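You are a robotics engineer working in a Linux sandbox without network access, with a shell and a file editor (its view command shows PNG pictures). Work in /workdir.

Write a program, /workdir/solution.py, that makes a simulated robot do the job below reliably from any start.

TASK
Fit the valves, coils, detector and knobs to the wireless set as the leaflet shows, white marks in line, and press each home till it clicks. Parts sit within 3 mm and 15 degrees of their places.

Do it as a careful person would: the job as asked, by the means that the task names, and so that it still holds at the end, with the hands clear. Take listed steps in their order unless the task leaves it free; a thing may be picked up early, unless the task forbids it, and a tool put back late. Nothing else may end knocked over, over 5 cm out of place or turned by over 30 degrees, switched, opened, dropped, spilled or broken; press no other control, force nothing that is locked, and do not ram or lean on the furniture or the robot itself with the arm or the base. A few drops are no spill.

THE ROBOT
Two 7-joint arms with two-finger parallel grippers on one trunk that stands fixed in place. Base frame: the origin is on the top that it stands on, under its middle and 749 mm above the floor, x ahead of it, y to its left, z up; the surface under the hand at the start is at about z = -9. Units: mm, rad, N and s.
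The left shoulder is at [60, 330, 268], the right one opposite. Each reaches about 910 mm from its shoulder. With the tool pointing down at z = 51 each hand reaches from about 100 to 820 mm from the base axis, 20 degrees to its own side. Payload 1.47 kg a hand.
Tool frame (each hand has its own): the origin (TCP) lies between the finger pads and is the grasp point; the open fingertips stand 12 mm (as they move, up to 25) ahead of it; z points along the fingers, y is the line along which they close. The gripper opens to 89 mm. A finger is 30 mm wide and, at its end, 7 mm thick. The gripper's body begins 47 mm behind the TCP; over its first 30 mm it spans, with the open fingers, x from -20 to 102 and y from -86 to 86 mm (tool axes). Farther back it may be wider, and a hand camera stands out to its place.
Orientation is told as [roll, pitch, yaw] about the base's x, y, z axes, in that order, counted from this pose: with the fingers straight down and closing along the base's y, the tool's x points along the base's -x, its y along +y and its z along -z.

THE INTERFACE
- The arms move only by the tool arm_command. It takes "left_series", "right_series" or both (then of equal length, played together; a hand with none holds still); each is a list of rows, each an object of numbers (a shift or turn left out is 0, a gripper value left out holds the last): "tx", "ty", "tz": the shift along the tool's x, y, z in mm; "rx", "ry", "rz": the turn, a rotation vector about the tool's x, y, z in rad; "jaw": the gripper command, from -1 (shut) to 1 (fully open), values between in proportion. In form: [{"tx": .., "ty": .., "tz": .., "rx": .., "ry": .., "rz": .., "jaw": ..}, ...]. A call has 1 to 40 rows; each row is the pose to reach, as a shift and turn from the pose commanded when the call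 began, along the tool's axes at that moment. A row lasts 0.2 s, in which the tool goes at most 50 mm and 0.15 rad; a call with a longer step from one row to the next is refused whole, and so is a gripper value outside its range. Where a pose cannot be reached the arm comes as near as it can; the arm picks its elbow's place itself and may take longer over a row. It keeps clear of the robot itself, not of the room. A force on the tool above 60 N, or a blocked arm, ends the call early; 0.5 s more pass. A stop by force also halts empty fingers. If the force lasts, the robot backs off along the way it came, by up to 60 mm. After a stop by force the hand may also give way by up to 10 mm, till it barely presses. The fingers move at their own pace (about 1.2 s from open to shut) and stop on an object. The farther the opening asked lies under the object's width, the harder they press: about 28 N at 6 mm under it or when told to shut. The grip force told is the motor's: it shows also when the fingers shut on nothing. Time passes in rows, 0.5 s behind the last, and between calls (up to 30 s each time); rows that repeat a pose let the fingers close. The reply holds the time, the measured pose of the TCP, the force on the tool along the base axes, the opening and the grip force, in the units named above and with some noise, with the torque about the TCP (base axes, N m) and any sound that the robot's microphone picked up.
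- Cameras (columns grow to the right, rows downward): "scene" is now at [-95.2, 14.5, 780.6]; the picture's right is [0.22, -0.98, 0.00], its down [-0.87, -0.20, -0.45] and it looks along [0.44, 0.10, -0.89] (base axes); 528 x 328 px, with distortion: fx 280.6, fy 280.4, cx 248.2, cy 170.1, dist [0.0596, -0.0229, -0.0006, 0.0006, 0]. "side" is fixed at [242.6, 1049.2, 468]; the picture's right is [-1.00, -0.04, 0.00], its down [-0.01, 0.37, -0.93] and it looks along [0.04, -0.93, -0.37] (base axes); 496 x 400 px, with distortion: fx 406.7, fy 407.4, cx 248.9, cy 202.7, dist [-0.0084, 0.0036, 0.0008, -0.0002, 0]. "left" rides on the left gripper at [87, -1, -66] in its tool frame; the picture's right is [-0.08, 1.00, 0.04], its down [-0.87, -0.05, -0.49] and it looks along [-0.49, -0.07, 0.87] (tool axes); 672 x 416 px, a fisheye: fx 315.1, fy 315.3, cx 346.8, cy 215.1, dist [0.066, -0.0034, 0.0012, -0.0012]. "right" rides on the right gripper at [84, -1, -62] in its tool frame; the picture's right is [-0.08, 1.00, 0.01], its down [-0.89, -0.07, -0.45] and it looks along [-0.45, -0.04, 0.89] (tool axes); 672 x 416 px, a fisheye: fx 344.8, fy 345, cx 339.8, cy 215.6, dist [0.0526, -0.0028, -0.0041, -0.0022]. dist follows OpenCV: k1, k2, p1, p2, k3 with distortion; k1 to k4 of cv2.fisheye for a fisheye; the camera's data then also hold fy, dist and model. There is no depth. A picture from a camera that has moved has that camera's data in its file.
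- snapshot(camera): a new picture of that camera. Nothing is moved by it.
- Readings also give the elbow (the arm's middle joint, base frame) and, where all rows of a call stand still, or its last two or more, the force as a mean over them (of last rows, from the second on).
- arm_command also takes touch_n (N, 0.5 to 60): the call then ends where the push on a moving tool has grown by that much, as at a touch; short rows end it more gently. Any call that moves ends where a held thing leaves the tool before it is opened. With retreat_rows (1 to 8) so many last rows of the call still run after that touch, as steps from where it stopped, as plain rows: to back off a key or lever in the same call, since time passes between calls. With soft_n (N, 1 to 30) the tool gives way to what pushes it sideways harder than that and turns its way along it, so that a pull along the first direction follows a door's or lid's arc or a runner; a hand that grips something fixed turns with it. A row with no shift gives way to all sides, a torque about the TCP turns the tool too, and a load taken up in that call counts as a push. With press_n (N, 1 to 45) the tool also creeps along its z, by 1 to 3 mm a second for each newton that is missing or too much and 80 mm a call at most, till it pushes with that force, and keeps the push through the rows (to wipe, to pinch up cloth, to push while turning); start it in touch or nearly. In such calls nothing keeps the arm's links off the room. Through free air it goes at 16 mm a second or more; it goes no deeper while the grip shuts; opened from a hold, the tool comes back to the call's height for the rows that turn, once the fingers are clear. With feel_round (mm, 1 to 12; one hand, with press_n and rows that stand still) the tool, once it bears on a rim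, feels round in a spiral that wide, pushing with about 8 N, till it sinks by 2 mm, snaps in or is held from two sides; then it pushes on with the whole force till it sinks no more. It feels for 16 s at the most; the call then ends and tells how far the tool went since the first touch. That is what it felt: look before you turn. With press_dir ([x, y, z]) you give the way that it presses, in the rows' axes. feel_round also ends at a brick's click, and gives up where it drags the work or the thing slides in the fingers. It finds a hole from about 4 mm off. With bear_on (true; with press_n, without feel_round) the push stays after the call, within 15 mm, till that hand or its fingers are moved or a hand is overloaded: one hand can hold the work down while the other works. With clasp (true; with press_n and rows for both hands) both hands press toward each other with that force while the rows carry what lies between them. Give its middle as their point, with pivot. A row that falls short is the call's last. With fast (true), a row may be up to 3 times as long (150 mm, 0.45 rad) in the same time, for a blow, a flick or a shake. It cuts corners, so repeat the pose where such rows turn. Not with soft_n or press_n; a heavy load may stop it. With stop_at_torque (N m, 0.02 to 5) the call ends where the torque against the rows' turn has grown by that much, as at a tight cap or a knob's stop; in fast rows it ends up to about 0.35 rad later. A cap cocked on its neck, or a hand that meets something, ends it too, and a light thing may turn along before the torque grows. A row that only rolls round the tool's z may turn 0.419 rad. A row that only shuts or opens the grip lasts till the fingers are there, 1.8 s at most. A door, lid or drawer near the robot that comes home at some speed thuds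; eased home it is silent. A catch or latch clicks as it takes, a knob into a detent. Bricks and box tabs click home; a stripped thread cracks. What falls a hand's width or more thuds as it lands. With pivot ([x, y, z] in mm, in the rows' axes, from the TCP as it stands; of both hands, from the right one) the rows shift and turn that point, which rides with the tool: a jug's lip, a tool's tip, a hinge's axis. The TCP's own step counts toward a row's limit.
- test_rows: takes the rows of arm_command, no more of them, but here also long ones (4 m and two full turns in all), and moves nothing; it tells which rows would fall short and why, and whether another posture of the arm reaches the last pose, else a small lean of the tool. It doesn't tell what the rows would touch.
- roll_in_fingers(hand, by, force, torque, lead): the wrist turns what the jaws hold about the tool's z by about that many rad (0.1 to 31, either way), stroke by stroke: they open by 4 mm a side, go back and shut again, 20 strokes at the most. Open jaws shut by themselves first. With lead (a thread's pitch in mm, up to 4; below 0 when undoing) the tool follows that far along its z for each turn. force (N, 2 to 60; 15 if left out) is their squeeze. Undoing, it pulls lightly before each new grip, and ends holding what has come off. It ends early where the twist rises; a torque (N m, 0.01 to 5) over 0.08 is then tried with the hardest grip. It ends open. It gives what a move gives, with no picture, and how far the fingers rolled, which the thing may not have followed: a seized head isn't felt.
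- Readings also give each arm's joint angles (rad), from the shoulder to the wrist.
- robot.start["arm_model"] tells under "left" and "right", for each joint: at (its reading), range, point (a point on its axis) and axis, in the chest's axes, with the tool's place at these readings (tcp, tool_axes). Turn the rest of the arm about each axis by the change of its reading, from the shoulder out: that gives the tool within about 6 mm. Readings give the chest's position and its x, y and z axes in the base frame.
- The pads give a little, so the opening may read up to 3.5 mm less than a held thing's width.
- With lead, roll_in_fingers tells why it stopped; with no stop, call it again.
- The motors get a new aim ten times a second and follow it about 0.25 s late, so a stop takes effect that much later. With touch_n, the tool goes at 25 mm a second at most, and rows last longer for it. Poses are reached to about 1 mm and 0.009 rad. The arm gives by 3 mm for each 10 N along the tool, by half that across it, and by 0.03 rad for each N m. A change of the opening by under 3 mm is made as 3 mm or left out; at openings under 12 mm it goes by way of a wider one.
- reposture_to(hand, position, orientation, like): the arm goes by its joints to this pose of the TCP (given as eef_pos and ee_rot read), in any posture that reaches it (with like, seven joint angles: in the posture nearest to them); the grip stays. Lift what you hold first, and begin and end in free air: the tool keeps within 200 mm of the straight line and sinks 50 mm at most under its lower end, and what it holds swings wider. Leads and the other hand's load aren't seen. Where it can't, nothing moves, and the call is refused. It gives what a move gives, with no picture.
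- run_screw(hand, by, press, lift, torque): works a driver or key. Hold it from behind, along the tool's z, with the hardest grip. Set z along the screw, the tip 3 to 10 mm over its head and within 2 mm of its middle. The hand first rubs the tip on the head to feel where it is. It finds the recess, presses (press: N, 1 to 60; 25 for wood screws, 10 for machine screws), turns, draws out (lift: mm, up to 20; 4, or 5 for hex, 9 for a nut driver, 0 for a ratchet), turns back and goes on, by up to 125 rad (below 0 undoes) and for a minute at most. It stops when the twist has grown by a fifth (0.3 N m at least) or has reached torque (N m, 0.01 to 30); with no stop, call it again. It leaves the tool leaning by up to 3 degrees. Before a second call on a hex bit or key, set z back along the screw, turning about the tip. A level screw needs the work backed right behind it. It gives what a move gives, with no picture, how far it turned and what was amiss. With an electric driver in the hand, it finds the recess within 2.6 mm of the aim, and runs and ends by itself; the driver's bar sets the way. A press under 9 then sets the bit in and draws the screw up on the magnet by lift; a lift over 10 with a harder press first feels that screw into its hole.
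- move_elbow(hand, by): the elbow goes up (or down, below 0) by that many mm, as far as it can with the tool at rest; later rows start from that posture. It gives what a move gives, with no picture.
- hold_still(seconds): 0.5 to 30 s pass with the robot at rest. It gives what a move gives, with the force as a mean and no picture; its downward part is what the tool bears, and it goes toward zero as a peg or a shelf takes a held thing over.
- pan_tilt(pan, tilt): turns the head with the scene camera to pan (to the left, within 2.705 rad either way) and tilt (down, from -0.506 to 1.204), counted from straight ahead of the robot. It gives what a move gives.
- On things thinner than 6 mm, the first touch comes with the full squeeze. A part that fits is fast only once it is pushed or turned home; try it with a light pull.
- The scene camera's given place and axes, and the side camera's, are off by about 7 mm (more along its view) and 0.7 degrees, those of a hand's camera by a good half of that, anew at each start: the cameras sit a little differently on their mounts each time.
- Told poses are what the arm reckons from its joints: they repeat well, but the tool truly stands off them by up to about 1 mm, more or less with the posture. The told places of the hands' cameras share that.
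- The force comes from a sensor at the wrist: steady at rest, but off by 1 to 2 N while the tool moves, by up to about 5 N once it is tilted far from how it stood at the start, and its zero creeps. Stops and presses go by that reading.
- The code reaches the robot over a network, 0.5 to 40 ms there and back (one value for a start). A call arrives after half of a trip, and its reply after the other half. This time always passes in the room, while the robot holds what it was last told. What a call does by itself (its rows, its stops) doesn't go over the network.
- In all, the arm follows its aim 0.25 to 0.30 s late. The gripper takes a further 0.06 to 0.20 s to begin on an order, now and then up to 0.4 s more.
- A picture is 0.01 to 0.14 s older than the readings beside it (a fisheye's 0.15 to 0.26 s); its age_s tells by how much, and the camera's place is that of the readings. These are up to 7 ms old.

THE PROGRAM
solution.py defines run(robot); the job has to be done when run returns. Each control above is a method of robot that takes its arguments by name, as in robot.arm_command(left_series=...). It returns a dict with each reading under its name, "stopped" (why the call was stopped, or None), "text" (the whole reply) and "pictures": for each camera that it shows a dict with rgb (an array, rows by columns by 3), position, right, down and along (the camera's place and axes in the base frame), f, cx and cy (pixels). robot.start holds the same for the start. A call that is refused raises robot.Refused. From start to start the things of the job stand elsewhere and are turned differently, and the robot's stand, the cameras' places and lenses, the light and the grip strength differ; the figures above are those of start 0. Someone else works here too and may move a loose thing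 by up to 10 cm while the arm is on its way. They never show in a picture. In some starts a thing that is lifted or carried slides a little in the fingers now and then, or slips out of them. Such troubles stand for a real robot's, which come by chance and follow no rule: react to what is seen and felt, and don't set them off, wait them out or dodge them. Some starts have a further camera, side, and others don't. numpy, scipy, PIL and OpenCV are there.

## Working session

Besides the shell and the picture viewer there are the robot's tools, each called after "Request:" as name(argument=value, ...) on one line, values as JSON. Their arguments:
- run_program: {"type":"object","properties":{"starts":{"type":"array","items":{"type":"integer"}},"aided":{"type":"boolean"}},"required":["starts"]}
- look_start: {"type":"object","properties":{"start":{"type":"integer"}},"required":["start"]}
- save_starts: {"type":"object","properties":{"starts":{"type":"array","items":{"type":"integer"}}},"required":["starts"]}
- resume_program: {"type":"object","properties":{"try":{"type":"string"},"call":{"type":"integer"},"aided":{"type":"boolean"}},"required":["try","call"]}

Start 0 reads:
time_s: 0.0
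left_eef_pos: [352.7, 300.0, 346.4]
left_ee_rot: [0.0, 0.0, 0.0]
left_contact_force: [0.0, 0.0, 0.0]
left_moment: [0.0, 0.0, 0.0]
left_gripper_width: 88.8
left_gripper_force: 0.0
left_joint angles: [1.119, -0.859, -0.616, 2.224, -0.456, 1.663, -2.501]
left_elbow: [3.1, 518.0, 491.9]
right_eef_pos: [462.6, -7.8, 358.3]
right_ee_rot: [0.0, 0.0, 0.0]
right_contact_force: [0.0, 0.0, 0.0]
right_moment: [0.0, 0.0, 0.0]
right_gripper_width: 88.8
right_gripper_force: 0.1
right_joint angles: [0.515, 0.143, 0.178, 1.497, -0.024, 1.504, -2.449]
right_elbow: [135.8, -276.2, 550.9]
chest position: [0.1, -0.2, 267.8]
chest axes: [[1.0, 0.0, 0.0], [0.0, 1.0, 0.0], [0.0, 0.0, 1.0]]
head pan, tilt: [0.22, 1.105]
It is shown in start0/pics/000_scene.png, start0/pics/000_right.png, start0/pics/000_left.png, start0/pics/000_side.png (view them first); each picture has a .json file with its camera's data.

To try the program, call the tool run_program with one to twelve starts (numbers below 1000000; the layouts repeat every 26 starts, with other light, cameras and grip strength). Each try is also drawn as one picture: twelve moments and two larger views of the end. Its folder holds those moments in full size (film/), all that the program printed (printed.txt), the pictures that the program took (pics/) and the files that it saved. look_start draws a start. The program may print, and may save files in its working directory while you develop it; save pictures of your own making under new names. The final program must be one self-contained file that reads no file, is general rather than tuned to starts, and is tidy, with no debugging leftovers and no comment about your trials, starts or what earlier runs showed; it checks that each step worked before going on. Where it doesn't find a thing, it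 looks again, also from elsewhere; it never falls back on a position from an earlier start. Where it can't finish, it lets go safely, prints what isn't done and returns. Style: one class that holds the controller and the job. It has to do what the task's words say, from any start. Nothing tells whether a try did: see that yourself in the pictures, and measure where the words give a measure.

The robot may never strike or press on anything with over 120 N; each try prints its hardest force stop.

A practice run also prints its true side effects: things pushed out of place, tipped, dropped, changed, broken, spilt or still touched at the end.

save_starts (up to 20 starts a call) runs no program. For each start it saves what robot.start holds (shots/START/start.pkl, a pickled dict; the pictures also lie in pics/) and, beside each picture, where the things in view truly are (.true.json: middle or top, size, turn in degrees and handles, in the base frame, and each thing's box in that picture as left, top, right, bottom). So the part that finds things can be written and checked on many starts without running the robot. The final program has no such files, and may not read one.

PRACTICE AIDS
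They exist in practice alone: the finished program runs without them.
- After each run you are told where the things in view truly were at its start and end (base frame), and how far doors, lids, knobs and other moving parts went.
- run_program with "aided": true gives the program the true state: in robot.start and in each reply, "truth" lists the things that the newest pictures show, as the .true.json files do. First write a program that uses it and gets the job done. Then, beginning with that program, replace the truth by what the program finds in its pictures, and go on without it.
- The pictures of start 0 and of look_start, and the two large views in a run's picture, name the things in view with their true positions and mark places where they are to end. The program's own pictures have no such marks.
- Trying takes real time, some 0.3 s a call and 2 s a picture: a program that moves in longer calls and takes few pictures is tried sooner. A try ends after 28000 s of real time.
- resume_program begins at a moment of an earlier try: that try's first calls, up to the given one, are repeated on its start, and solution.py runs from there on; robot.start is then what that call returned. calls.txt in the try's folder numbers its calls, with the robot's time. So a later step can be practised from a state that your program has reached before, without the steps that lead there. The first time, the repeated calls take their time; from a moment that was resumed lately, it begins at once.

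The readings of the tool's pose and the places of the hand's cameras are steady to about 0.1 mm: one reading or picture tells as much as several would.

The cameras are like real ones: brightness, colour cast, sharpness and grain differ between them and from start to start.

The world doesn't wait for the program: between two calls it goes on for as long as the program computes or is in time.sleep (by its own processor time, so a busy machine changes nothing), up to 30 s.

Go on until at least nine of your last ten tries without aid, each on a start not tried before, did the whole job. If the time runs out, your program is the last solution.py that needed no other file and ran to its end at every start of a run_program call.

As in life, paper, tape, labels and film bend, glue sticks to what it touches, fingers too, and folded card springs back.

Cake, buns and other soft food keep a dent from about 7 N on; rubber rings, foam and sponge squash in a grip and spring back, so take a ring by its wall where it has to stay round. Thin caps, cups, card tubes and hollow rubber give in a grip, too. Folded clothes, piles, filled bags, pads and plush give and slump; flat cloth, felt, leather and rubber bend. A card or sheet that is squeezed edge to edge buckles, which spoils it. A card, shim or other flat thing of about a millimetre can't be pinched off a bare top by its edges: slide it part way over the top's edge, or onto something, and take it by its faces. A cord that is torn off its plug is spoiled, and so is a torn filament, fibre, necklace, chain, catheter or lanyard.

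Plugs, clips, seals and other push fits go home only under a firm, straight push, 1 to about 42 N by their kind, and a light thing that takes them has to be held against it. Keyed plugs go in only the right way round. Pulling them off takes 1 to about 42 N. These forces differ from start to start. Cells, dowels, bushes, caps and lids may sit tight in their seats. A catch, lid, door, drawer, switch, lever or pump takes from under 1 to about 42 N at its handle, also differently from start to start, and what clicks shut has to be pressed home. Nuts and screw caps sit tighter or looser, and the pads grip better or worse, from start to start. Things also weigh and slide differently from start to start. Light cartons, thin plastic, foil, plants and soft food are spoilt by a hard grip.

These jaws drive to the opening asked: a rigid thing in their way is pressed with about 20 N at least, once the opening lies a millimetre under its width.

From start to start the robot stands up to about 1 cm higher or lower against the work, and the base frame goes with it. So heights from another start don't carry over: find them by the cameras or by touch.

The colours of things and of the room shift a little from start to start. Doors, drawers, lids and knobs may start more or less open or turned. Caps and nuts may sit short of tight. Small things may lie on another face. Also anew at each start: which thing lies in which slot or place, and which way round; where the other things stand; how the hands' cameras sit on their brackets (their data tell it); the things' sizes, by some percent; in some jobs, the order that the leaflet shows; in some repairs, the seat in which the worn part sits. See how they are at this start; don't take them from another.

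```bash
cd /workdir; ls -laR . | head -60; for f in start0/pics/*.json; do echo $f; cat $f; echo; done; nproc; free -g
```

```text
.:
total 16
drwxr-xr-x  4 agent agent 4096 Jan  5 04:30 .
drwxr-xr-x 22 root  root  4096 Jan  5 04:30 ..
drwxr-xr-x  2 agent agent 4096 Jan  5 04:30 pics
drwxr-xr-x  3 agent agent 4096 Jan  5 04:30 start0

./pics:
total 8
drwxr-xr-x 2 agent agent 4096 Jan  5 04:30 .
drwxr-xr-x 4 agent agent 4096 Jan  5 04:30 ..

./start0:
total 12
drwxr-xr-x 3 agent agent 4096 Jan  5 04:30 .
drwxr-xr-x 4 agent agent 4096 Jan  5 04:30 ..
drwxr-xr-x 2 agent agent 4096 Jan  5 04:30 pics

./start0/pics:
total 1432
drwxr-xr-x 2 agent agent   4096 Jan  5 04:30 .
drwxr-xr-x 3 agent agent   4096 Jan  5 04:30 ..
-rw-r--r-- 1 agent agent    272 Jan  1  1970 000_left.json
-rw-r--r-- 1 agent agent 433124 Jan  1  1970 000_left.png
-rw-r--r-- 1 agent agent    273 Jan  1  1970 000_right.json
-rw-r--r-- 1 agent agent 400186 Jan  1  1970 000_right.png
-rw-r--r-- 1 agent agent    272 Jan  1  1970 000_scene.json
-rw-r--r-- 1 agent agent 292113 Jan  1  1970 000_scene.png
-rw-r--r-- 1 agent agent    275 Jan  1  1970 000_side.json
-rw-r--r-- 1 agent agent 309025 Jan  1  1970 000_side.png
start0/pics/000_left.json
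{"position": [266.0, 299.4, 412.1], "right": [0.0751, 0.9964, -0.0377], "down": [0.8707, -0.047, 0.4896], "along": [0.4861, -0.0696, -0.8711], "f": 315.1, "cx": 346.8, "cy": 215.1, "fy": 315.3, "dist": [0.066, -0.0034, 0.0012, -0.0012], "model": "fisheye", "age_s": 0.195}
start0/pics/000_right.json
{"position": [378.6, -8.1, 420.4], "right": [0.0823, 0.9966, -0.0078], "down": [0.8896, -0.0698, 0.4512], "along": [0.4491, -0.044, -0.8924], "f": 344.8, "cx": 339.8, "cy": 215.6, "fy": 345.0, "dist": [0.0526, -0.0028, -0.0041, -0.0022], "model": "fisheye", "age_s": 0.231}
start0/pics/000_scene.json
{"position": [-95.2, 14.5, 780.6], "right": [0.2188, -0.9758, 0.0], "down": [-0.8719, -0.1955, -0.449], "along": [0.4382, 0.0982, -0.8935], "f": 280.6, "cx": 248.2, "cy": 170.1, "fy": 280.4, "dist": [0.0596, -0.0229, -0.0006, 0.0006, 0], "model": "radial", "age_s": 0.081}
start0/pics/000_side.json
{"position": [242.6, 1049.2, 468.0], "right": [-0.9993, -0.0384, 0.0], "down": [-0.0143, 0.3733, -0.9276], "along": [0.0356, -0.9269, -0.3736], "f": 406.7, "cx": 248.9, "cy": 202.7, "fy": 407.4, "dist": [-0.0084, 0.0036, 0.0008, -0.0002, 0], "model": "radial", "age_s": 0.09}
2
               total        used        free      shared  buff/cache   available
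Mem:               3           0           3           0           0           3
Swap:              0           0           0
```

View /workdir/start0/pics/000_scene.png

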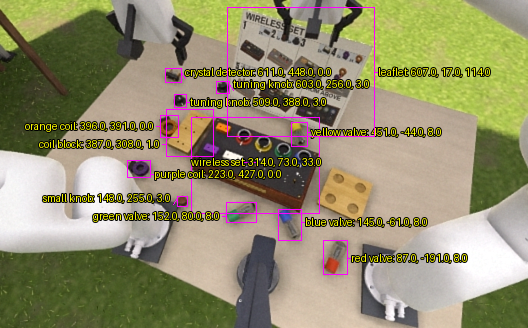

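View /workdir/start0/pics/000_right.png

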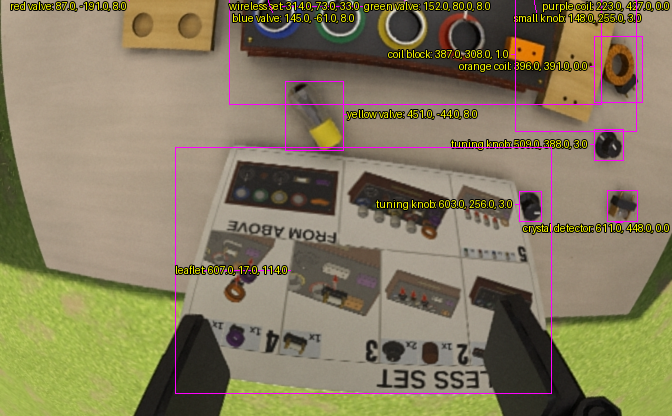

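View /workdir/start0/pics/000_left.png

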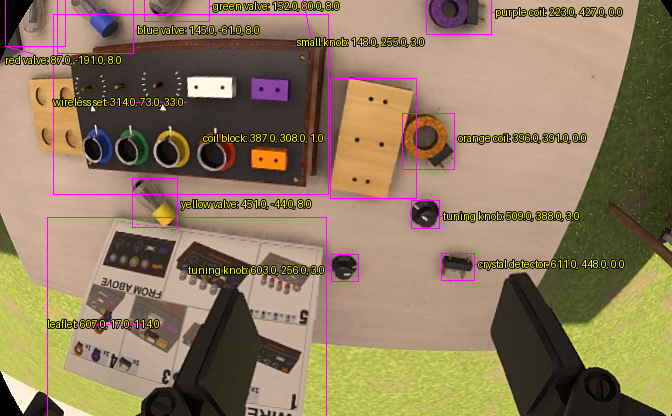

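View /workdir/start0/pics/000_side.png

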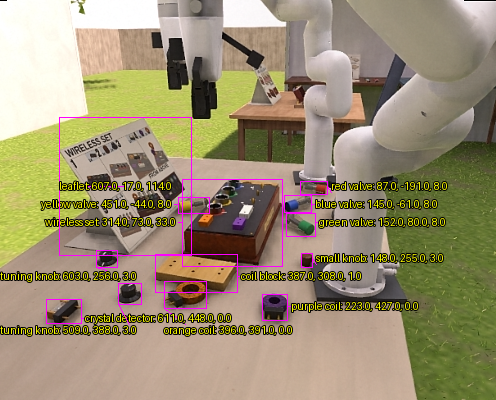

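Request:
save_starts(starts=[0,1,2,3,4,5,6,7,8,9,10,11,12])

```text
shots/0: start.pkl, pics/000_scene.true.json, pics/000_right.true.json, pics/000_left.true.json, pics/000_side.true.json
shots/1: start.pkl, pics/000_scene.true.json, pics/000_right.true.json, pics/000_left.true.json, pics/000_side.true.json
shots/2: start.pkl, pics/000_scene.true.json, pics/000_right.true.json, pics/000_left.true.json, pics/000_side.true.json
shots/3: start.pkl, pics/000_scene.true.json, pics/000_right.true.json, pics/000_left.true.json, pics/000_side.true.json
shots/4: start.pkl, pics/000_scene.true.json, pics/000_right.true.json, pics/000_left.true.json, pics/000_side.true.json
shots/5: start.pkl, pics/000_scene.true.json, pics/000_right.true.json, pics/000_left.true.json, pics/000_side.true.json
shots/6: start.pkl, pics/000_scene.true.json, pics/000_right.true.json, pics/000_left.true.json, pics/000_side.true.json
shots/7: start.pkl, pics/000_scene.true.json, pics/000_right.true.json, pics/000_left.true.json, pics/000_side.true.json
shots/8: start.pkl, pics/000_scene.true.json, pics/000_right.true.json, pics/000_left.true.json, pics/000_side.true.json
shots/9: start.pkl, pics/000_scene.true.json, pics/000_right.true.json, pics/000_left.true.json, pics/000_side.true.json
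shots/10: start.pkl, pics/000_scene.true.json, pics/000_right.true.json, pics/000_left.true.json, pics/000_side.true.json
shots/11: start.pkl, pics/000_scene.true.json, pics/000_right.true.json, pics/000_left.true.json, pics/000_side.true.json
shots/12: start.pkl, pics/000_scene.true.json, pics/000_right.true.json, pics/000_left.true.json, pics/000_side.true.json
```

```bash
cd /workdir; ls -R shots/0 shots/1; cat shots/0/pics/000_scene.true.json; python3 -c "
import pickle
d=pickle.load(open('shots/0/start.pkl','rb'))
for k,v in d.items():
    if k=='pictures':
        for c,p in v.items(): print(c,{a:(b if a!='rgb' else b.shape) for a,b in p.items()})
    else: print(k,v)
"; python3 -c "import cv2,scipy,numpy,sys;print(cv2.__version__,scipy.__version__,numpy.__version__,sys.version)"; pip list 2>/dev/null
```

```text
shots/0:
pics
start.pkl

shots/0/pics:
000_left.json
000_left.png
000_left.true.json
000_right.json
000_right.png
000_right.true.json
000_scene.json
000_scene.png
000_scene.true.json
000_side.json
000_side.png
000_side.true.json

shots/1:
pics
start.pkl

shots/1/pics:
000_left.json
000_left.png
000_left.true.json
000_right.json
000_right.png
000_right.true.json
000_scene.json
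000_scene.png
000_scene.true.json
000_side.json
000_side.png
000_side.true.json
{"time_s": 0.0, "things": [{"name": "wireless set", "centre": [314.0, 73.0, 33.0], "size": [355.0, 182.0, 84.0], "yaw": -101.0, "tilt": 0, "foot_top_z": [-9.0, 75.0], "box": [191, 117, 319, 213]}, {"name": "green valve", "centre": [152.0, 80.0, 8.0], "size": [36.0, 37.0, 84.0], "yaw": 49.0, "tilt": 87, "foot_top_z": [-17.0, 32.0], "box": [226, 202, 256, 222]}, {"name": "red valve", "centre": [87.0, -191.0, 8.0], "size": [36.0, 37.0, 84.0], "yaw": 82.0, "tilt": 87, "foot_top_z": [-17.0, 32.0], "box": [323, 240, 347, 274]}, {"name": "blue valve", "centre": [145.0, -61.0, 8.0], "size": [36.0, 37.0, 84.0], "yaw": -43.0, "tilt": 87, "foot_top_z": [-16.0, 33.0], "box": [278, 209, 301, 240]}, {"name": "yellow valve", "centre": [451.0, -44.0, 8.0], "size": [36.0, 37.0, 84.0], "yaw": -53.0, "tilt": 87, "foot_top_z": [-16.0, 33.0], "box": [291, 122, 307, 146]}, {"name": "orange coil", "centre": [396.0, 391.0, 0.0], "size": [59.0, 18.0, 83.0], "yaw": -49.0, "tilt": 91, "foot_top_z": [-10.0, 10.0], "box": [160, 115, 178, 137]}, {"name": "purple coil", "centre": [223.0, 427.0, 0.0], "size": [47.0, 18.0, 71.0], "yaw": -3.0, "tilt": 91, "foot_top_z": [-10.0, 10.0], "box": [127, 160, 150, 177]}, {"name": "crystal detector", "centre": [611.0, 448.0, 0.0], "size": [51.0, 18.0, 46.0], "yaw": 75.0, "tilt": 90, "foot_top_z": [-9.0, 9.0], "box": [165, 68, 181, 82]}, {"name": "tuning knob", "centre": [603.0, 256.0, 3.0], "size": [45.0, 45.0, 24.0], "yaw": -5.0, "tilt": 0, "foot_top_z": [-9.0, 15.0], "box": [216, 81, 229, 93]}, {"name": "small knob", "centre": [148.0, 255.0, 3.0], "size": [24.0, 24.0, 24.0], "yaw": 75.0, "tilt": 0, "foot_top_z": [-9.0, 15.0], "box": [177, 196, 187, 206]}, {"name": "tuning knob", "centre":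 [509.0, 388.0, 3.0], "size": [45.0, 45.0, 24.0], "yaw": 139.0, "tilt": 0, "foot_top_z": [-9.0, 15.0], "box": [174, 94, 186, 107]}, {"name": "leaflet", "centre": [607.0, 17.0, 114.0], "size": [390.0, 179.0, 246.0], "yaw": -102.0, "tilt": 0, "foot_top_z": [-9.0, 237.0], "box": [227, 7, 374, 136]}, {"name": "coil block", "centre": [387.0, 308.0, 1.0], "size": [81.0, 152.0, 20.0], "yaw": -105.0, "tilt": 0, "foot_top_z": [-9.0, 11.0], "box": [166, 109, 213, 156]}]}stopped None
text time_s: 0.0
left_eef_pos: [352.7, 300.0, 346.4]
left_ee_rot: [0.0, 0.0, 0.0]
left_contact_force: [0.0, 0.0, 0.0]
left_moment: [0.0, 0.0, 0.0]
left_gripper_width: 88.8
left_gripper_force: 0.0
left_joint angles: [1.119, -0.859, -0.616, 2.224, -0.456, 1.663, -2.501]
left_elbow: [3.1, 518.0, 491.9]
right_eef_pos: [462.6, -7.8, 358.3]
right_ee_rot: [0.0, 0.0, 0.0]
right_contact_force: [0.0, 0.0, 0.0]
right_moment: [0.0, 0.0, 0.0]
right_gripper_width: 88.8
right_gripper_force: 0.1
right_joint angles: [0.515, 0.143, 0.178, 1.497, -0.024, 1.504, -2.449]
right_elbow: [135.8, -276.2, 550.9]
chest position: [0.1, -0.2, 267.8]
chest axes: [[1.0, 0.0, 0.0], [0.0, 1.0, 0.0], [0.0, 0.0, 1.0]]
head pan, tilt: [0.22, 1.105]
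time_s 0.0
left_eef_pos [352.7, 300.0, 346.4]
left_ee_rot [0.0, 0.0, 0.0]
left_contact_force [0.0, 0.0, 0.0]
left_moment [0.0, 0.0, 0.0]
left_gripper_width 88.8
left_gripper_force 0.0
left_joint angles [1.119, -0.859, -0.616, 2.224, -0.456, 1.663, -2.501]
left_elbow [3.1, 518.0, 491.9]
right_eef_pos [462.6, -7.8, 358.3]
right_ee_rot [0.0, 0.0, 0.0]
right_contact_force [0.0, 0.0, 0.0]
right_moment [0.0, 0.0, 0.0]
right_gripper_width 88.8
right_gripper_force 0.1
right_joint angles [0.515, 0.143, 0.178, 1.497, -0.024, 1.504, -2.449]
right_elbow [135.8, -276.2, 550.9]
chest position [0.1, -0.2, 267.8]
chest axes [[1.0, 0.0, 0.0], [0.0, 1.0, 0.0], [0.0, 0.0, 1.0]]
head pan, tilt [0.22, 1.105]
scene {'position': array([-95.2,  14.5, 780.6]), 'right': array([ 0.2188, -0.9758,  0.    ]), 'down': array([-0.8719, -0.1955, -0.449 ]), 'along': array([ 0.4382,  0.0982, -0.8935]), 'f': 280.6, 'cx': 248.2, 'cy': 170.1, 'fy': 280.4, 'dist': array([ 0.0596, -0.0229, -0.0006,  0.0006,  0.    ]), 'model': 'radial', 'age_s': 0.081, 'rgb': (328, 528, 3)}
right {'position': array([378.6,  -8.1, 420.4]), 'right': array([ 0.0823,  0.9966, -0.0078]), 'down': array([ 0.8896, -0.0698,  0.4512]), 'along': array([ 0.4491, -0.044 , -0.8924]), 'f': 344.8, 'cx': 339.8, 'cy': 215.6, 'fy': 345.0, 'dist': array([ 0.0526, -0.0028, -0.0041, -0.0022]), 'model': 'fisheye', 'age_s': 0.231, 'rgb': (416, 672, 3)}
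left {'position': array([266. , 299.4, 412.1]), 'right': array([ 0.0751,  0.9964, -0.0377]), 'down': array([ 0.8707, -0.047 ,  0.4896]), 'along': array([ 0.4861, -0.0696, -0.8711]), 'f': 315.1, 'cx': 346.8, 'cy': 215.1, 'fy': 315.3, 'dist': array([ 0.066 , -0.0034,  0.0012, -0.0012]), 'model': 'fisheye', 'age_s': 0.195, 'rgb': (416, 672, 3)}
side {'position': array([ 242.6, 1049.2,  468. ]), 'right': array([-0.9993, -0.0384,  0.    ]), 'down': array([-0.0143,  0.3733, -0.9276]), 'along': array([ 0.0356, -0.9269, -0.3736]), 'f': 406.7, 'cx': 248.9, 'cy': 202.7, 'fy': 407.4, 'dist': array([-0.0084,  0.0036,  0.0008, -0.0002,  0.    ]), 'model': 'radial', 'age_s': 0.09, 'rgb': (400, 496, 3)}
arm_model {'left': {'at': [1.11911, -0.858, -0.61697, 2.22407, -0.45518, 1.6633, -2.50193], 'range': [[-3.05433, 3.05433], [-2.02458, 2.05949], [-3.05433, 3.05433], [-0.05236, 3.15905], [-3.05433, 3.05433], [-1.65806, 3.10669], [-3.05433, 3.05433]], 'point': [[60.0, 330.0, 0.0], [60.0, 330.0, 0.0], [-36.7, 529.5, 191.6], [2.8, 517.5, 224.0], [291.6, 345.1, 325.1], [291.6, 345.1, 325.1], [352.6, 299.8, 228.1]], 'axis': [[0.0, 0.0, -1.0], [0.8997, 0.4364, 0.0], [0.3302, -0.6807, -0.6539], [0.5688, 0.6964, -0.4377], [-0.7989, 0.5943, -0.0926], [0.5969, 0.8023, 0.0001], [-0.0002, 0.0001, 1.0]], 'slides': [False, False, False, False, False, False, False], 'tcp': [352.6, 299.8, 78.3], 'tool_axes': [[-1.0, -0.0001, -0.0002], [-0.0001, 1.0, -0.0001], [0.0002, -0.0001, -1.0]]}, 'right': {'at': [0.51505, 0.14224, 0.17785, 1.49732, -0.02513, 1.50447, -2.4487], 'range': [[-3.05433, 3.05433], [-2.02458, 2.05949], [-3.05433, 3.05433], [-0.05236, 3.15905], [-3.05433, 3.05433], [-1.65806, 3.10669], [-3.05433, 3.05433]], 'point': [[60.0, -330.0, 0.0], [60.0, -330.0, 0.0], [96.1, -309.5, 290.1], [136.1,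 -276.3, 282.8], [404.2, -56.2, 337.3], [404.2, -56.2, 337.3], [462.7, -7.6, 240.3]], 'axis': [[0.0, 0.0, 1.0], [-0.4927, 0.8702, 0.0], [0.1234, 0.0698, 0.9899], [-0.6373, 0.7702, 0.0251], [0.7677, 0.6374, -0.0664], [-0.6388, 0.7694, 0.0], [-0.0001, -0.0001, -1.0]], 'slides': [False, False, False, False, False, False, False], 'tcp': [462.7, -7.6, 90.5], 'tool_axes': [[-1.0, -0.0001, 0.0001], [-0.0001, 1.0, -0.0001], [-0.0001, -0.0001, -1.0]]}}
4.12.0 1.16.1 2.3.5 3.13.15 (main, Aug  5 2026, 12:25:43) [GCC 15.3.0]
```

Request:
save_starts(starts=[13,14,15,16,17,18,19,20,21,22,23,24,25])

```text
shots/13: start.pkl, pics/000_scene.true.json, pics/000_right.true.json, pics/000_left.true.json, pics/000_side.true.json
shots/14: start.pkl, pics/000_scene.true.json, pics/000_right.true.json, pics/000_left.true.json, pics/000_side.true.json
shots/15: start.pkl, pics/000_scene.true.json, pics/000_right.true.json, pics/000_left.true.json, pics/000_side.true.json
shots/16: start.pkl, 
shots/17: start.pkl, pics/000_scene.true.json, pics/000_right.true.json, pics/000_left.true.json, pics/000_side.true.json
shots/18: start.pkl, pics/000_scene.true.json, pics/000_right.true.json, pics/000_left.true.json, pics/000_side.true.json
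shots/19: start.pkl, pics/000_scene.true.json, pics/000_right.true.json, pics/000_left.true.json, pics/000_side.true.json
shots/20: start.pkl, pics/000_scene.true.json, pics/000_right.true.json, pics/000_left.true.json, pics/000_side.true.json
shots/21: start.pkl, pics/000_scene.true.json, pics/000_right.true.json, pics/000_left.true.json, pics/000_side.true.json
shots/22: start.pkl, pics/000_scene.true.json, pics/000_right.true.json, pics/000_left.true.json, pics/000_side.true.json
shots/23: start.pkl, 
shots/24: start.pkl, pics/000_scene.true.json, pics/000_right.true.json, pics/000_left.true.json, pics/000_side.true.json
shots/25: start.pkl, pics/000_scene.true.json, pics/000_right.true.json, pics/000_left.true.json, pics/000_side.true.json
```

```bash
cd /workdir; ls -la shots/16 shots/16/pics shots/23/*; python3 -c "
import pickle
for s in (16,23):
  d=pickle.load(open(f'shots/{s}/start.pkl','rb'))
  print(d if len(str(d))<3000 else d.keys())
"
cat > dev/mont.py <<'E'
import cv2,sys,numpy as np
def mont(ims,cols,out,scale=1.0,labels=None):
    ims=[cv2.imread(i) if isinstance(i,str) else i for i in ims]
    ims=[np.zeros((10,10,3),np.uint8) if i is None else i for i in ims]
    ims=[cv2.resize(i,None,fx=scale,fy=scale,interpolation=cv2.INTER_CUBIC if scale>1 else cv2.INTER_AREA) for i in ims]
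    h=max(i.shape[0] for i in ims);w=max(i.shape[1] for i in ims)
    rows=(len(ims)+cols-1)//cols
    M=np.zeros((rows*h,cols*w,3),np.uint8)
    for k,i in enumerate(ims):
        if i.ndim==2: i=cv2.cvtColor(i,cv2.COLOR_GRAY2BGR)
        r,c=divmod(k,cols); M[r*h:r*h+i.shape[0],c*w:c*w+i.shape[1]]=i
        if labels: cv2.putText(M,str(labels[k]),(c*w+3,r*h+14),0,0.5,(0,255,255),1)
    cv2.imwrite(out,M)
E
cd dev; python3 -c "
from mont import mont
mont([f'../shots/{s}/pics/000_scene.png' for s in range(12)],3,'../v/a.png',1.2,list(range(12)))
mont([f'../shots/{s}/pics/000_scene.png' for s in range(12,26)],3,'../v/b.png',1.2,list(range(12,26)))
"
```

```text
-rw-r--r-- 1 agent agent 2797588 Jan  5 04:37 shots/23/start.pkl

shots/16:
total 2748
drwxr-xr-x  3 agent agent    4096 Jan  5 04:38 .
drwxr-xr-x 28 agent agent    4096 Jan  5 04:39 ..
drwxr-xr-x  2 agent agent    4096 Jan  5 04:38 pics
-rw-r--r--  1 agent agent 2797591 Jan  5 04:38 start.pkl

shots/16/pics:
total 1404
drwxr-xr-x 2 agent agent   4096 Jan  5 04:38 .
drwxr-xr-x 3 agent agent   4096 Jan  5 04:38 ..
-rw-r--r-- 1 agent agent    275 Jan  1  1970 000_left.json
-rw-r--r-- 1 agent agent 420010 Jan  1  1970 000_left.png
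-rw-r--r-- 1 agent agent    272 Jan  1  1970 000_right.json
-rw-r--r-- 1 agent agent 393245 Jan  1  1970 000_right.png
-rw-r--r-- 1 agent agent    272 Jan  1  1970 000_scene.json
-rw-r--r-- 1 agent agent 292395 Jan  1  1970 000_scene.png
-rw-r--r-- 1 agent agent    275 Jan  1  1970 000_side.json
-rw-r--r-- 1 agent agent 296021 Jan  1  1970 000_side.png

shots/23/pics:
total 1432
drwxr-xr-x 2 agent agent   4096 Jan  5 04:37 .
drwxr-xr-x 3 agent agent   4096 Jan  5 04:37 ..
-rw-r--r-- 1 agent agent    273 Jan  1  1970 000_left.json
-rw-r--r-- 1 agent agent 424645 Jan  1  1970 000_left.png
-rw-r--r-- 1 agent agent    274 Jan  1  1970 000_right.json
-rw-r--r-- 1 agent agent 460158 Jan  1  1970 000_right.png
-rw-r--r-- 1 agent agent    272 Jan  1  1970 000_scene.json
-rw-r--r-- 1 agent agent 265272 Jan  1  1970 000_scene.png
-rw-r--r-- 1 agent agent    274 Jan  1  1970 000_side.json
-rw-r--r-- 1 agent agent 286400 Jan  1  1970 000_side.png
dict_keys(['stopped', 'text', 'time_s', 'left_eef_pos', 'left_ee_rot', 'left_contact_force', 'left_moment', 'left_gripper_width', 'left_gripper_force', 'left_joint angles', 'left_elbow', 'right_eef_pos', 'right_ee_rot', 'right_contact_force', 'right_moment', 'right_gripper_width', 'right_gripper_force', 'right_joint angles', 'right_elbow', 'chest position', 'chest axes', 'head pan, tilt', 'pictures', 'arm_model'])
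dict_keys(['stopped', 'text', 'time_s', 'left_eef_pos', 'left_ee_rot', 'left_contact_force', 'left_moment', 'left_gripper_width', 'left_gripper_force', 'left_joint angles', 'left_elbow', 'right_eef_pos', 'right_ee_rot', 'right_contact_force', 'right_moment', 'right_gripper_width', 'right_gripper_force', 'right_joint angles', 'right_elbow', 'chest position', 'chest axes', 'head pan, tilt', 'pictures', 'arm_model'])
```

View /workdir/v/a.png

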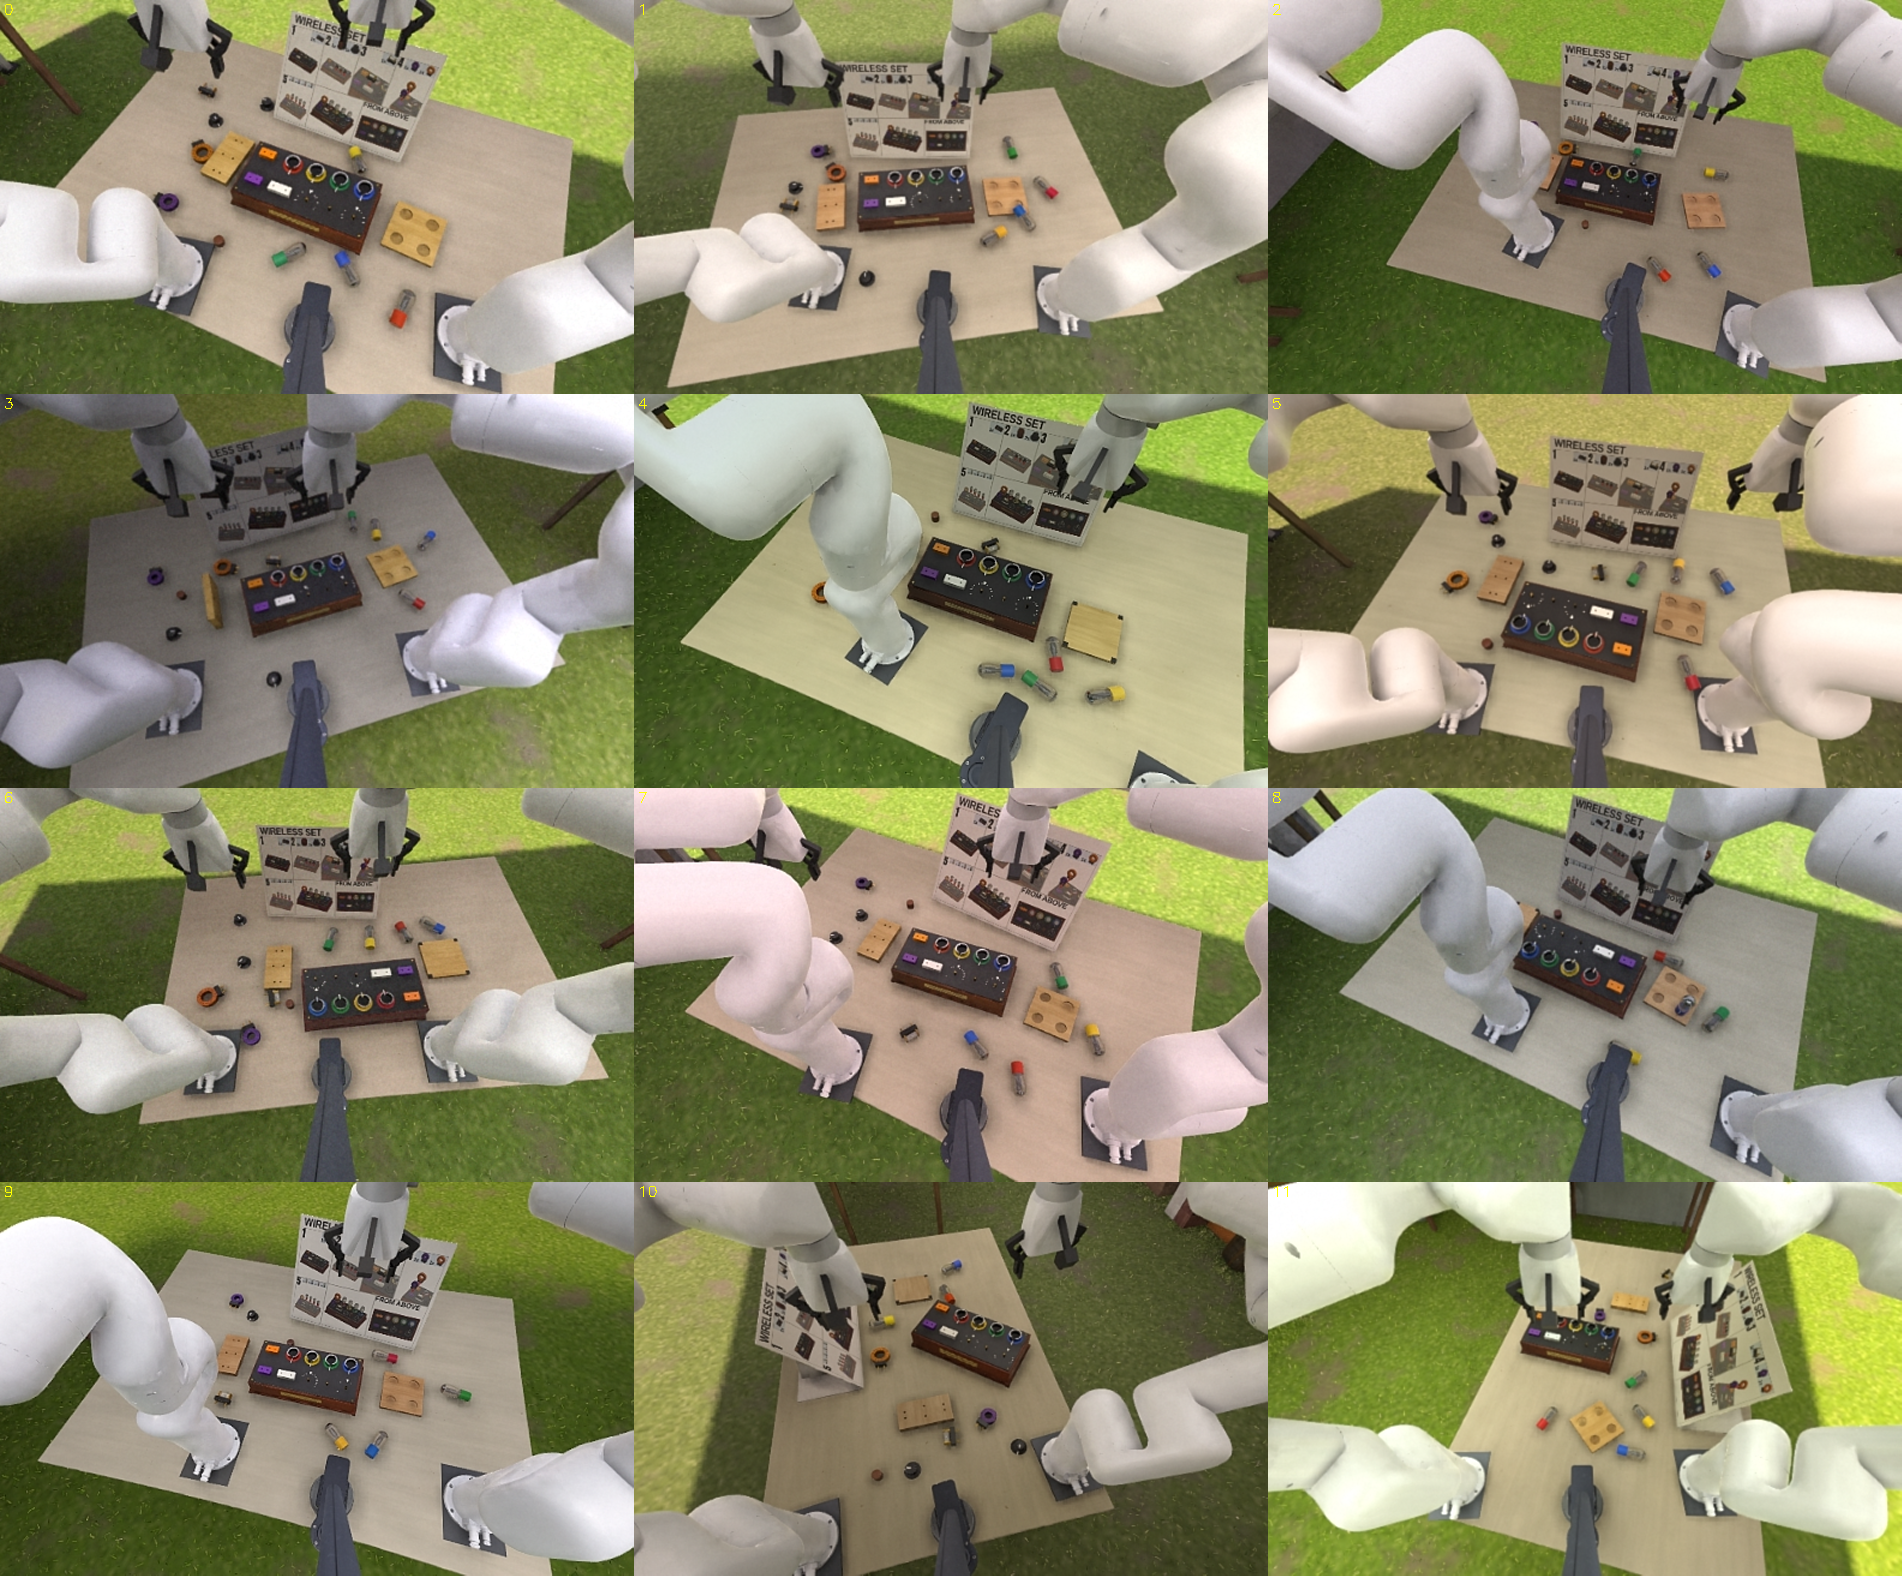

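View /workdir/v/b.png

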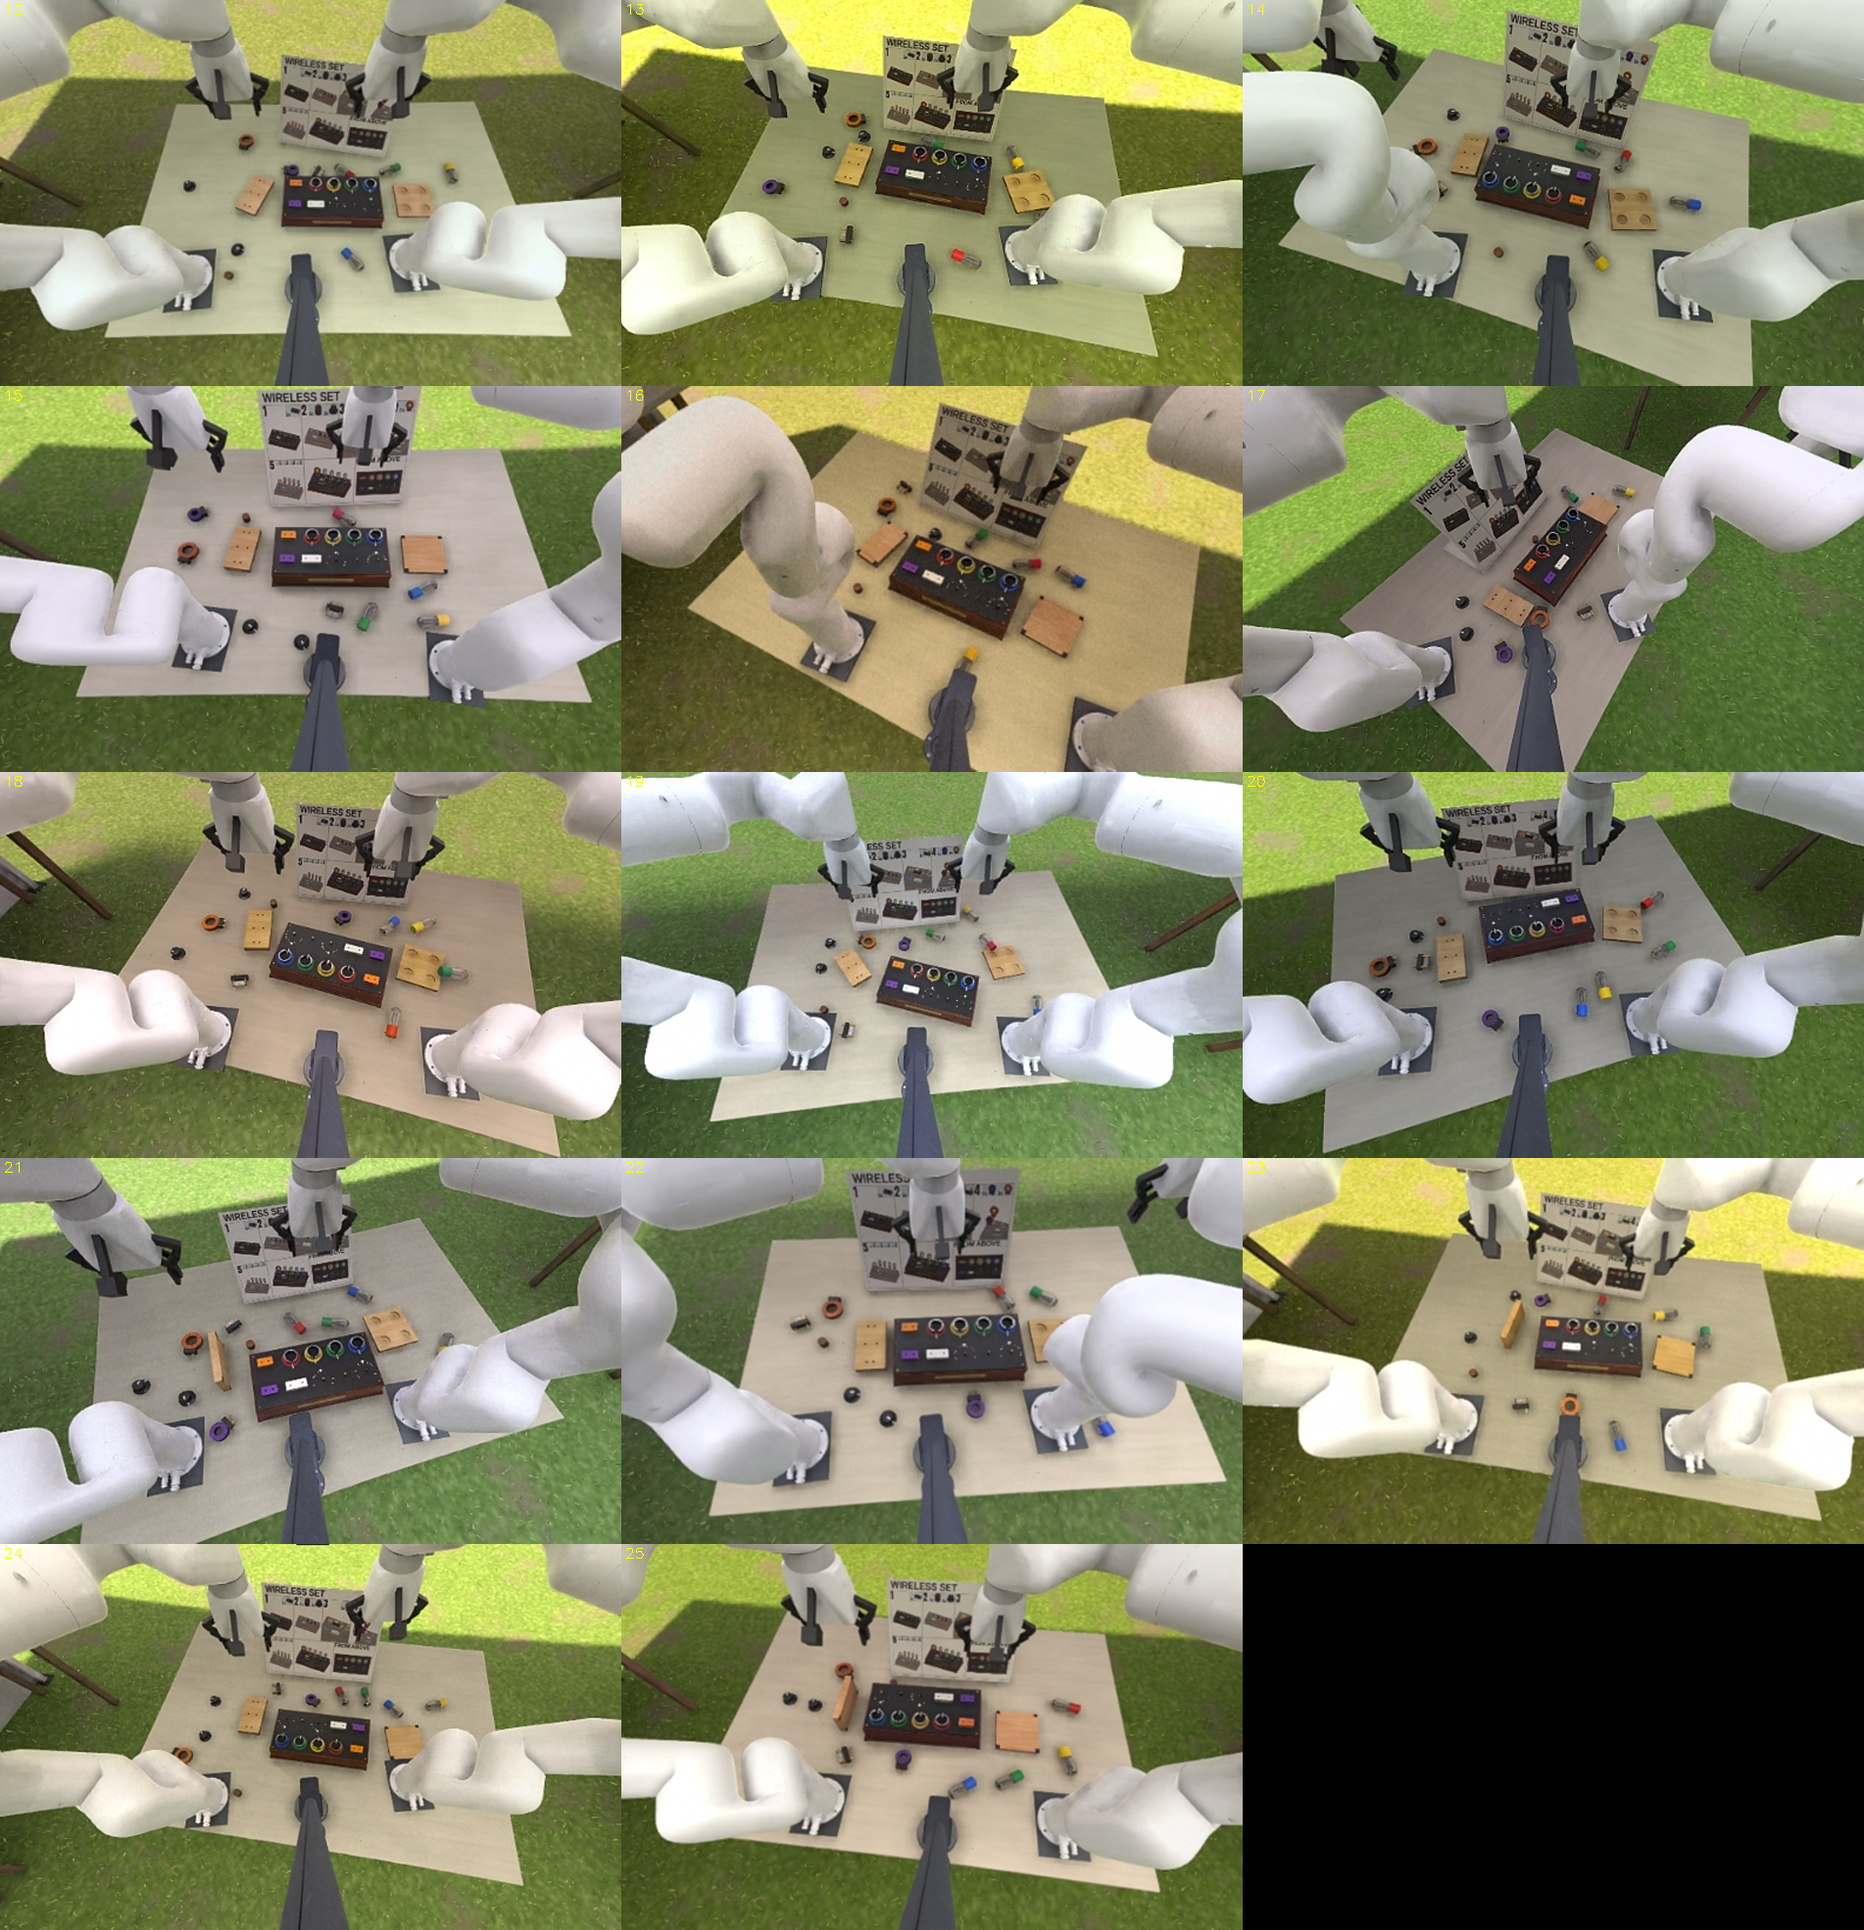

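Request:
look_start(start=15)

```text
time_s: 0.0
left_eef_pos: [343.6, 310.5, 335.1]
left_ee_rot: [0.0, 0.0, 0.0]
left_contact_force: [0.0, 0.0, 0.0]
left_moment: [0.0, 0.0, 0.0]
left_gripper_width: 88.8
left_gripper_force: 0.0
left_joint angles: [1.398, -1.105, -0.698, 2.248, -0.635, 1.826, -2.286]
left_elbow: [51.9, 576.1, 435.0]
right_eef_pos: [461.8, -31.0, 277.2]
right_ee_rot: [0.0, 0.0, 0.0]
right_contact_force: [0.0, 0.0, 0.0]
right_moment: [0.0, 0.0, 0.0]
right_gripper_width: 88.8
right_gripper_force: 0.1
right_joint angles: [0.532, 0.079, 0.112, 1.806, -0.009, 1.257, -2.494]
right_elbow: [122.1, -287.0, 556.0]
chest position: [-0.1, -0.1, 268.0]
chest axes: [[1.0, 0.0, 0.0], [0.0, 1.0, 0.0], [0.0, 0.0, 1.0]]
head pan, tilt: [0.119, 1.134]
pictures: runs/003_start15/pics/000_scene.png, runs/003_start15/pics/000_right.png, runs/003_start15/pics/000_left.png, runs/003_start15/pics/000_side.png
```

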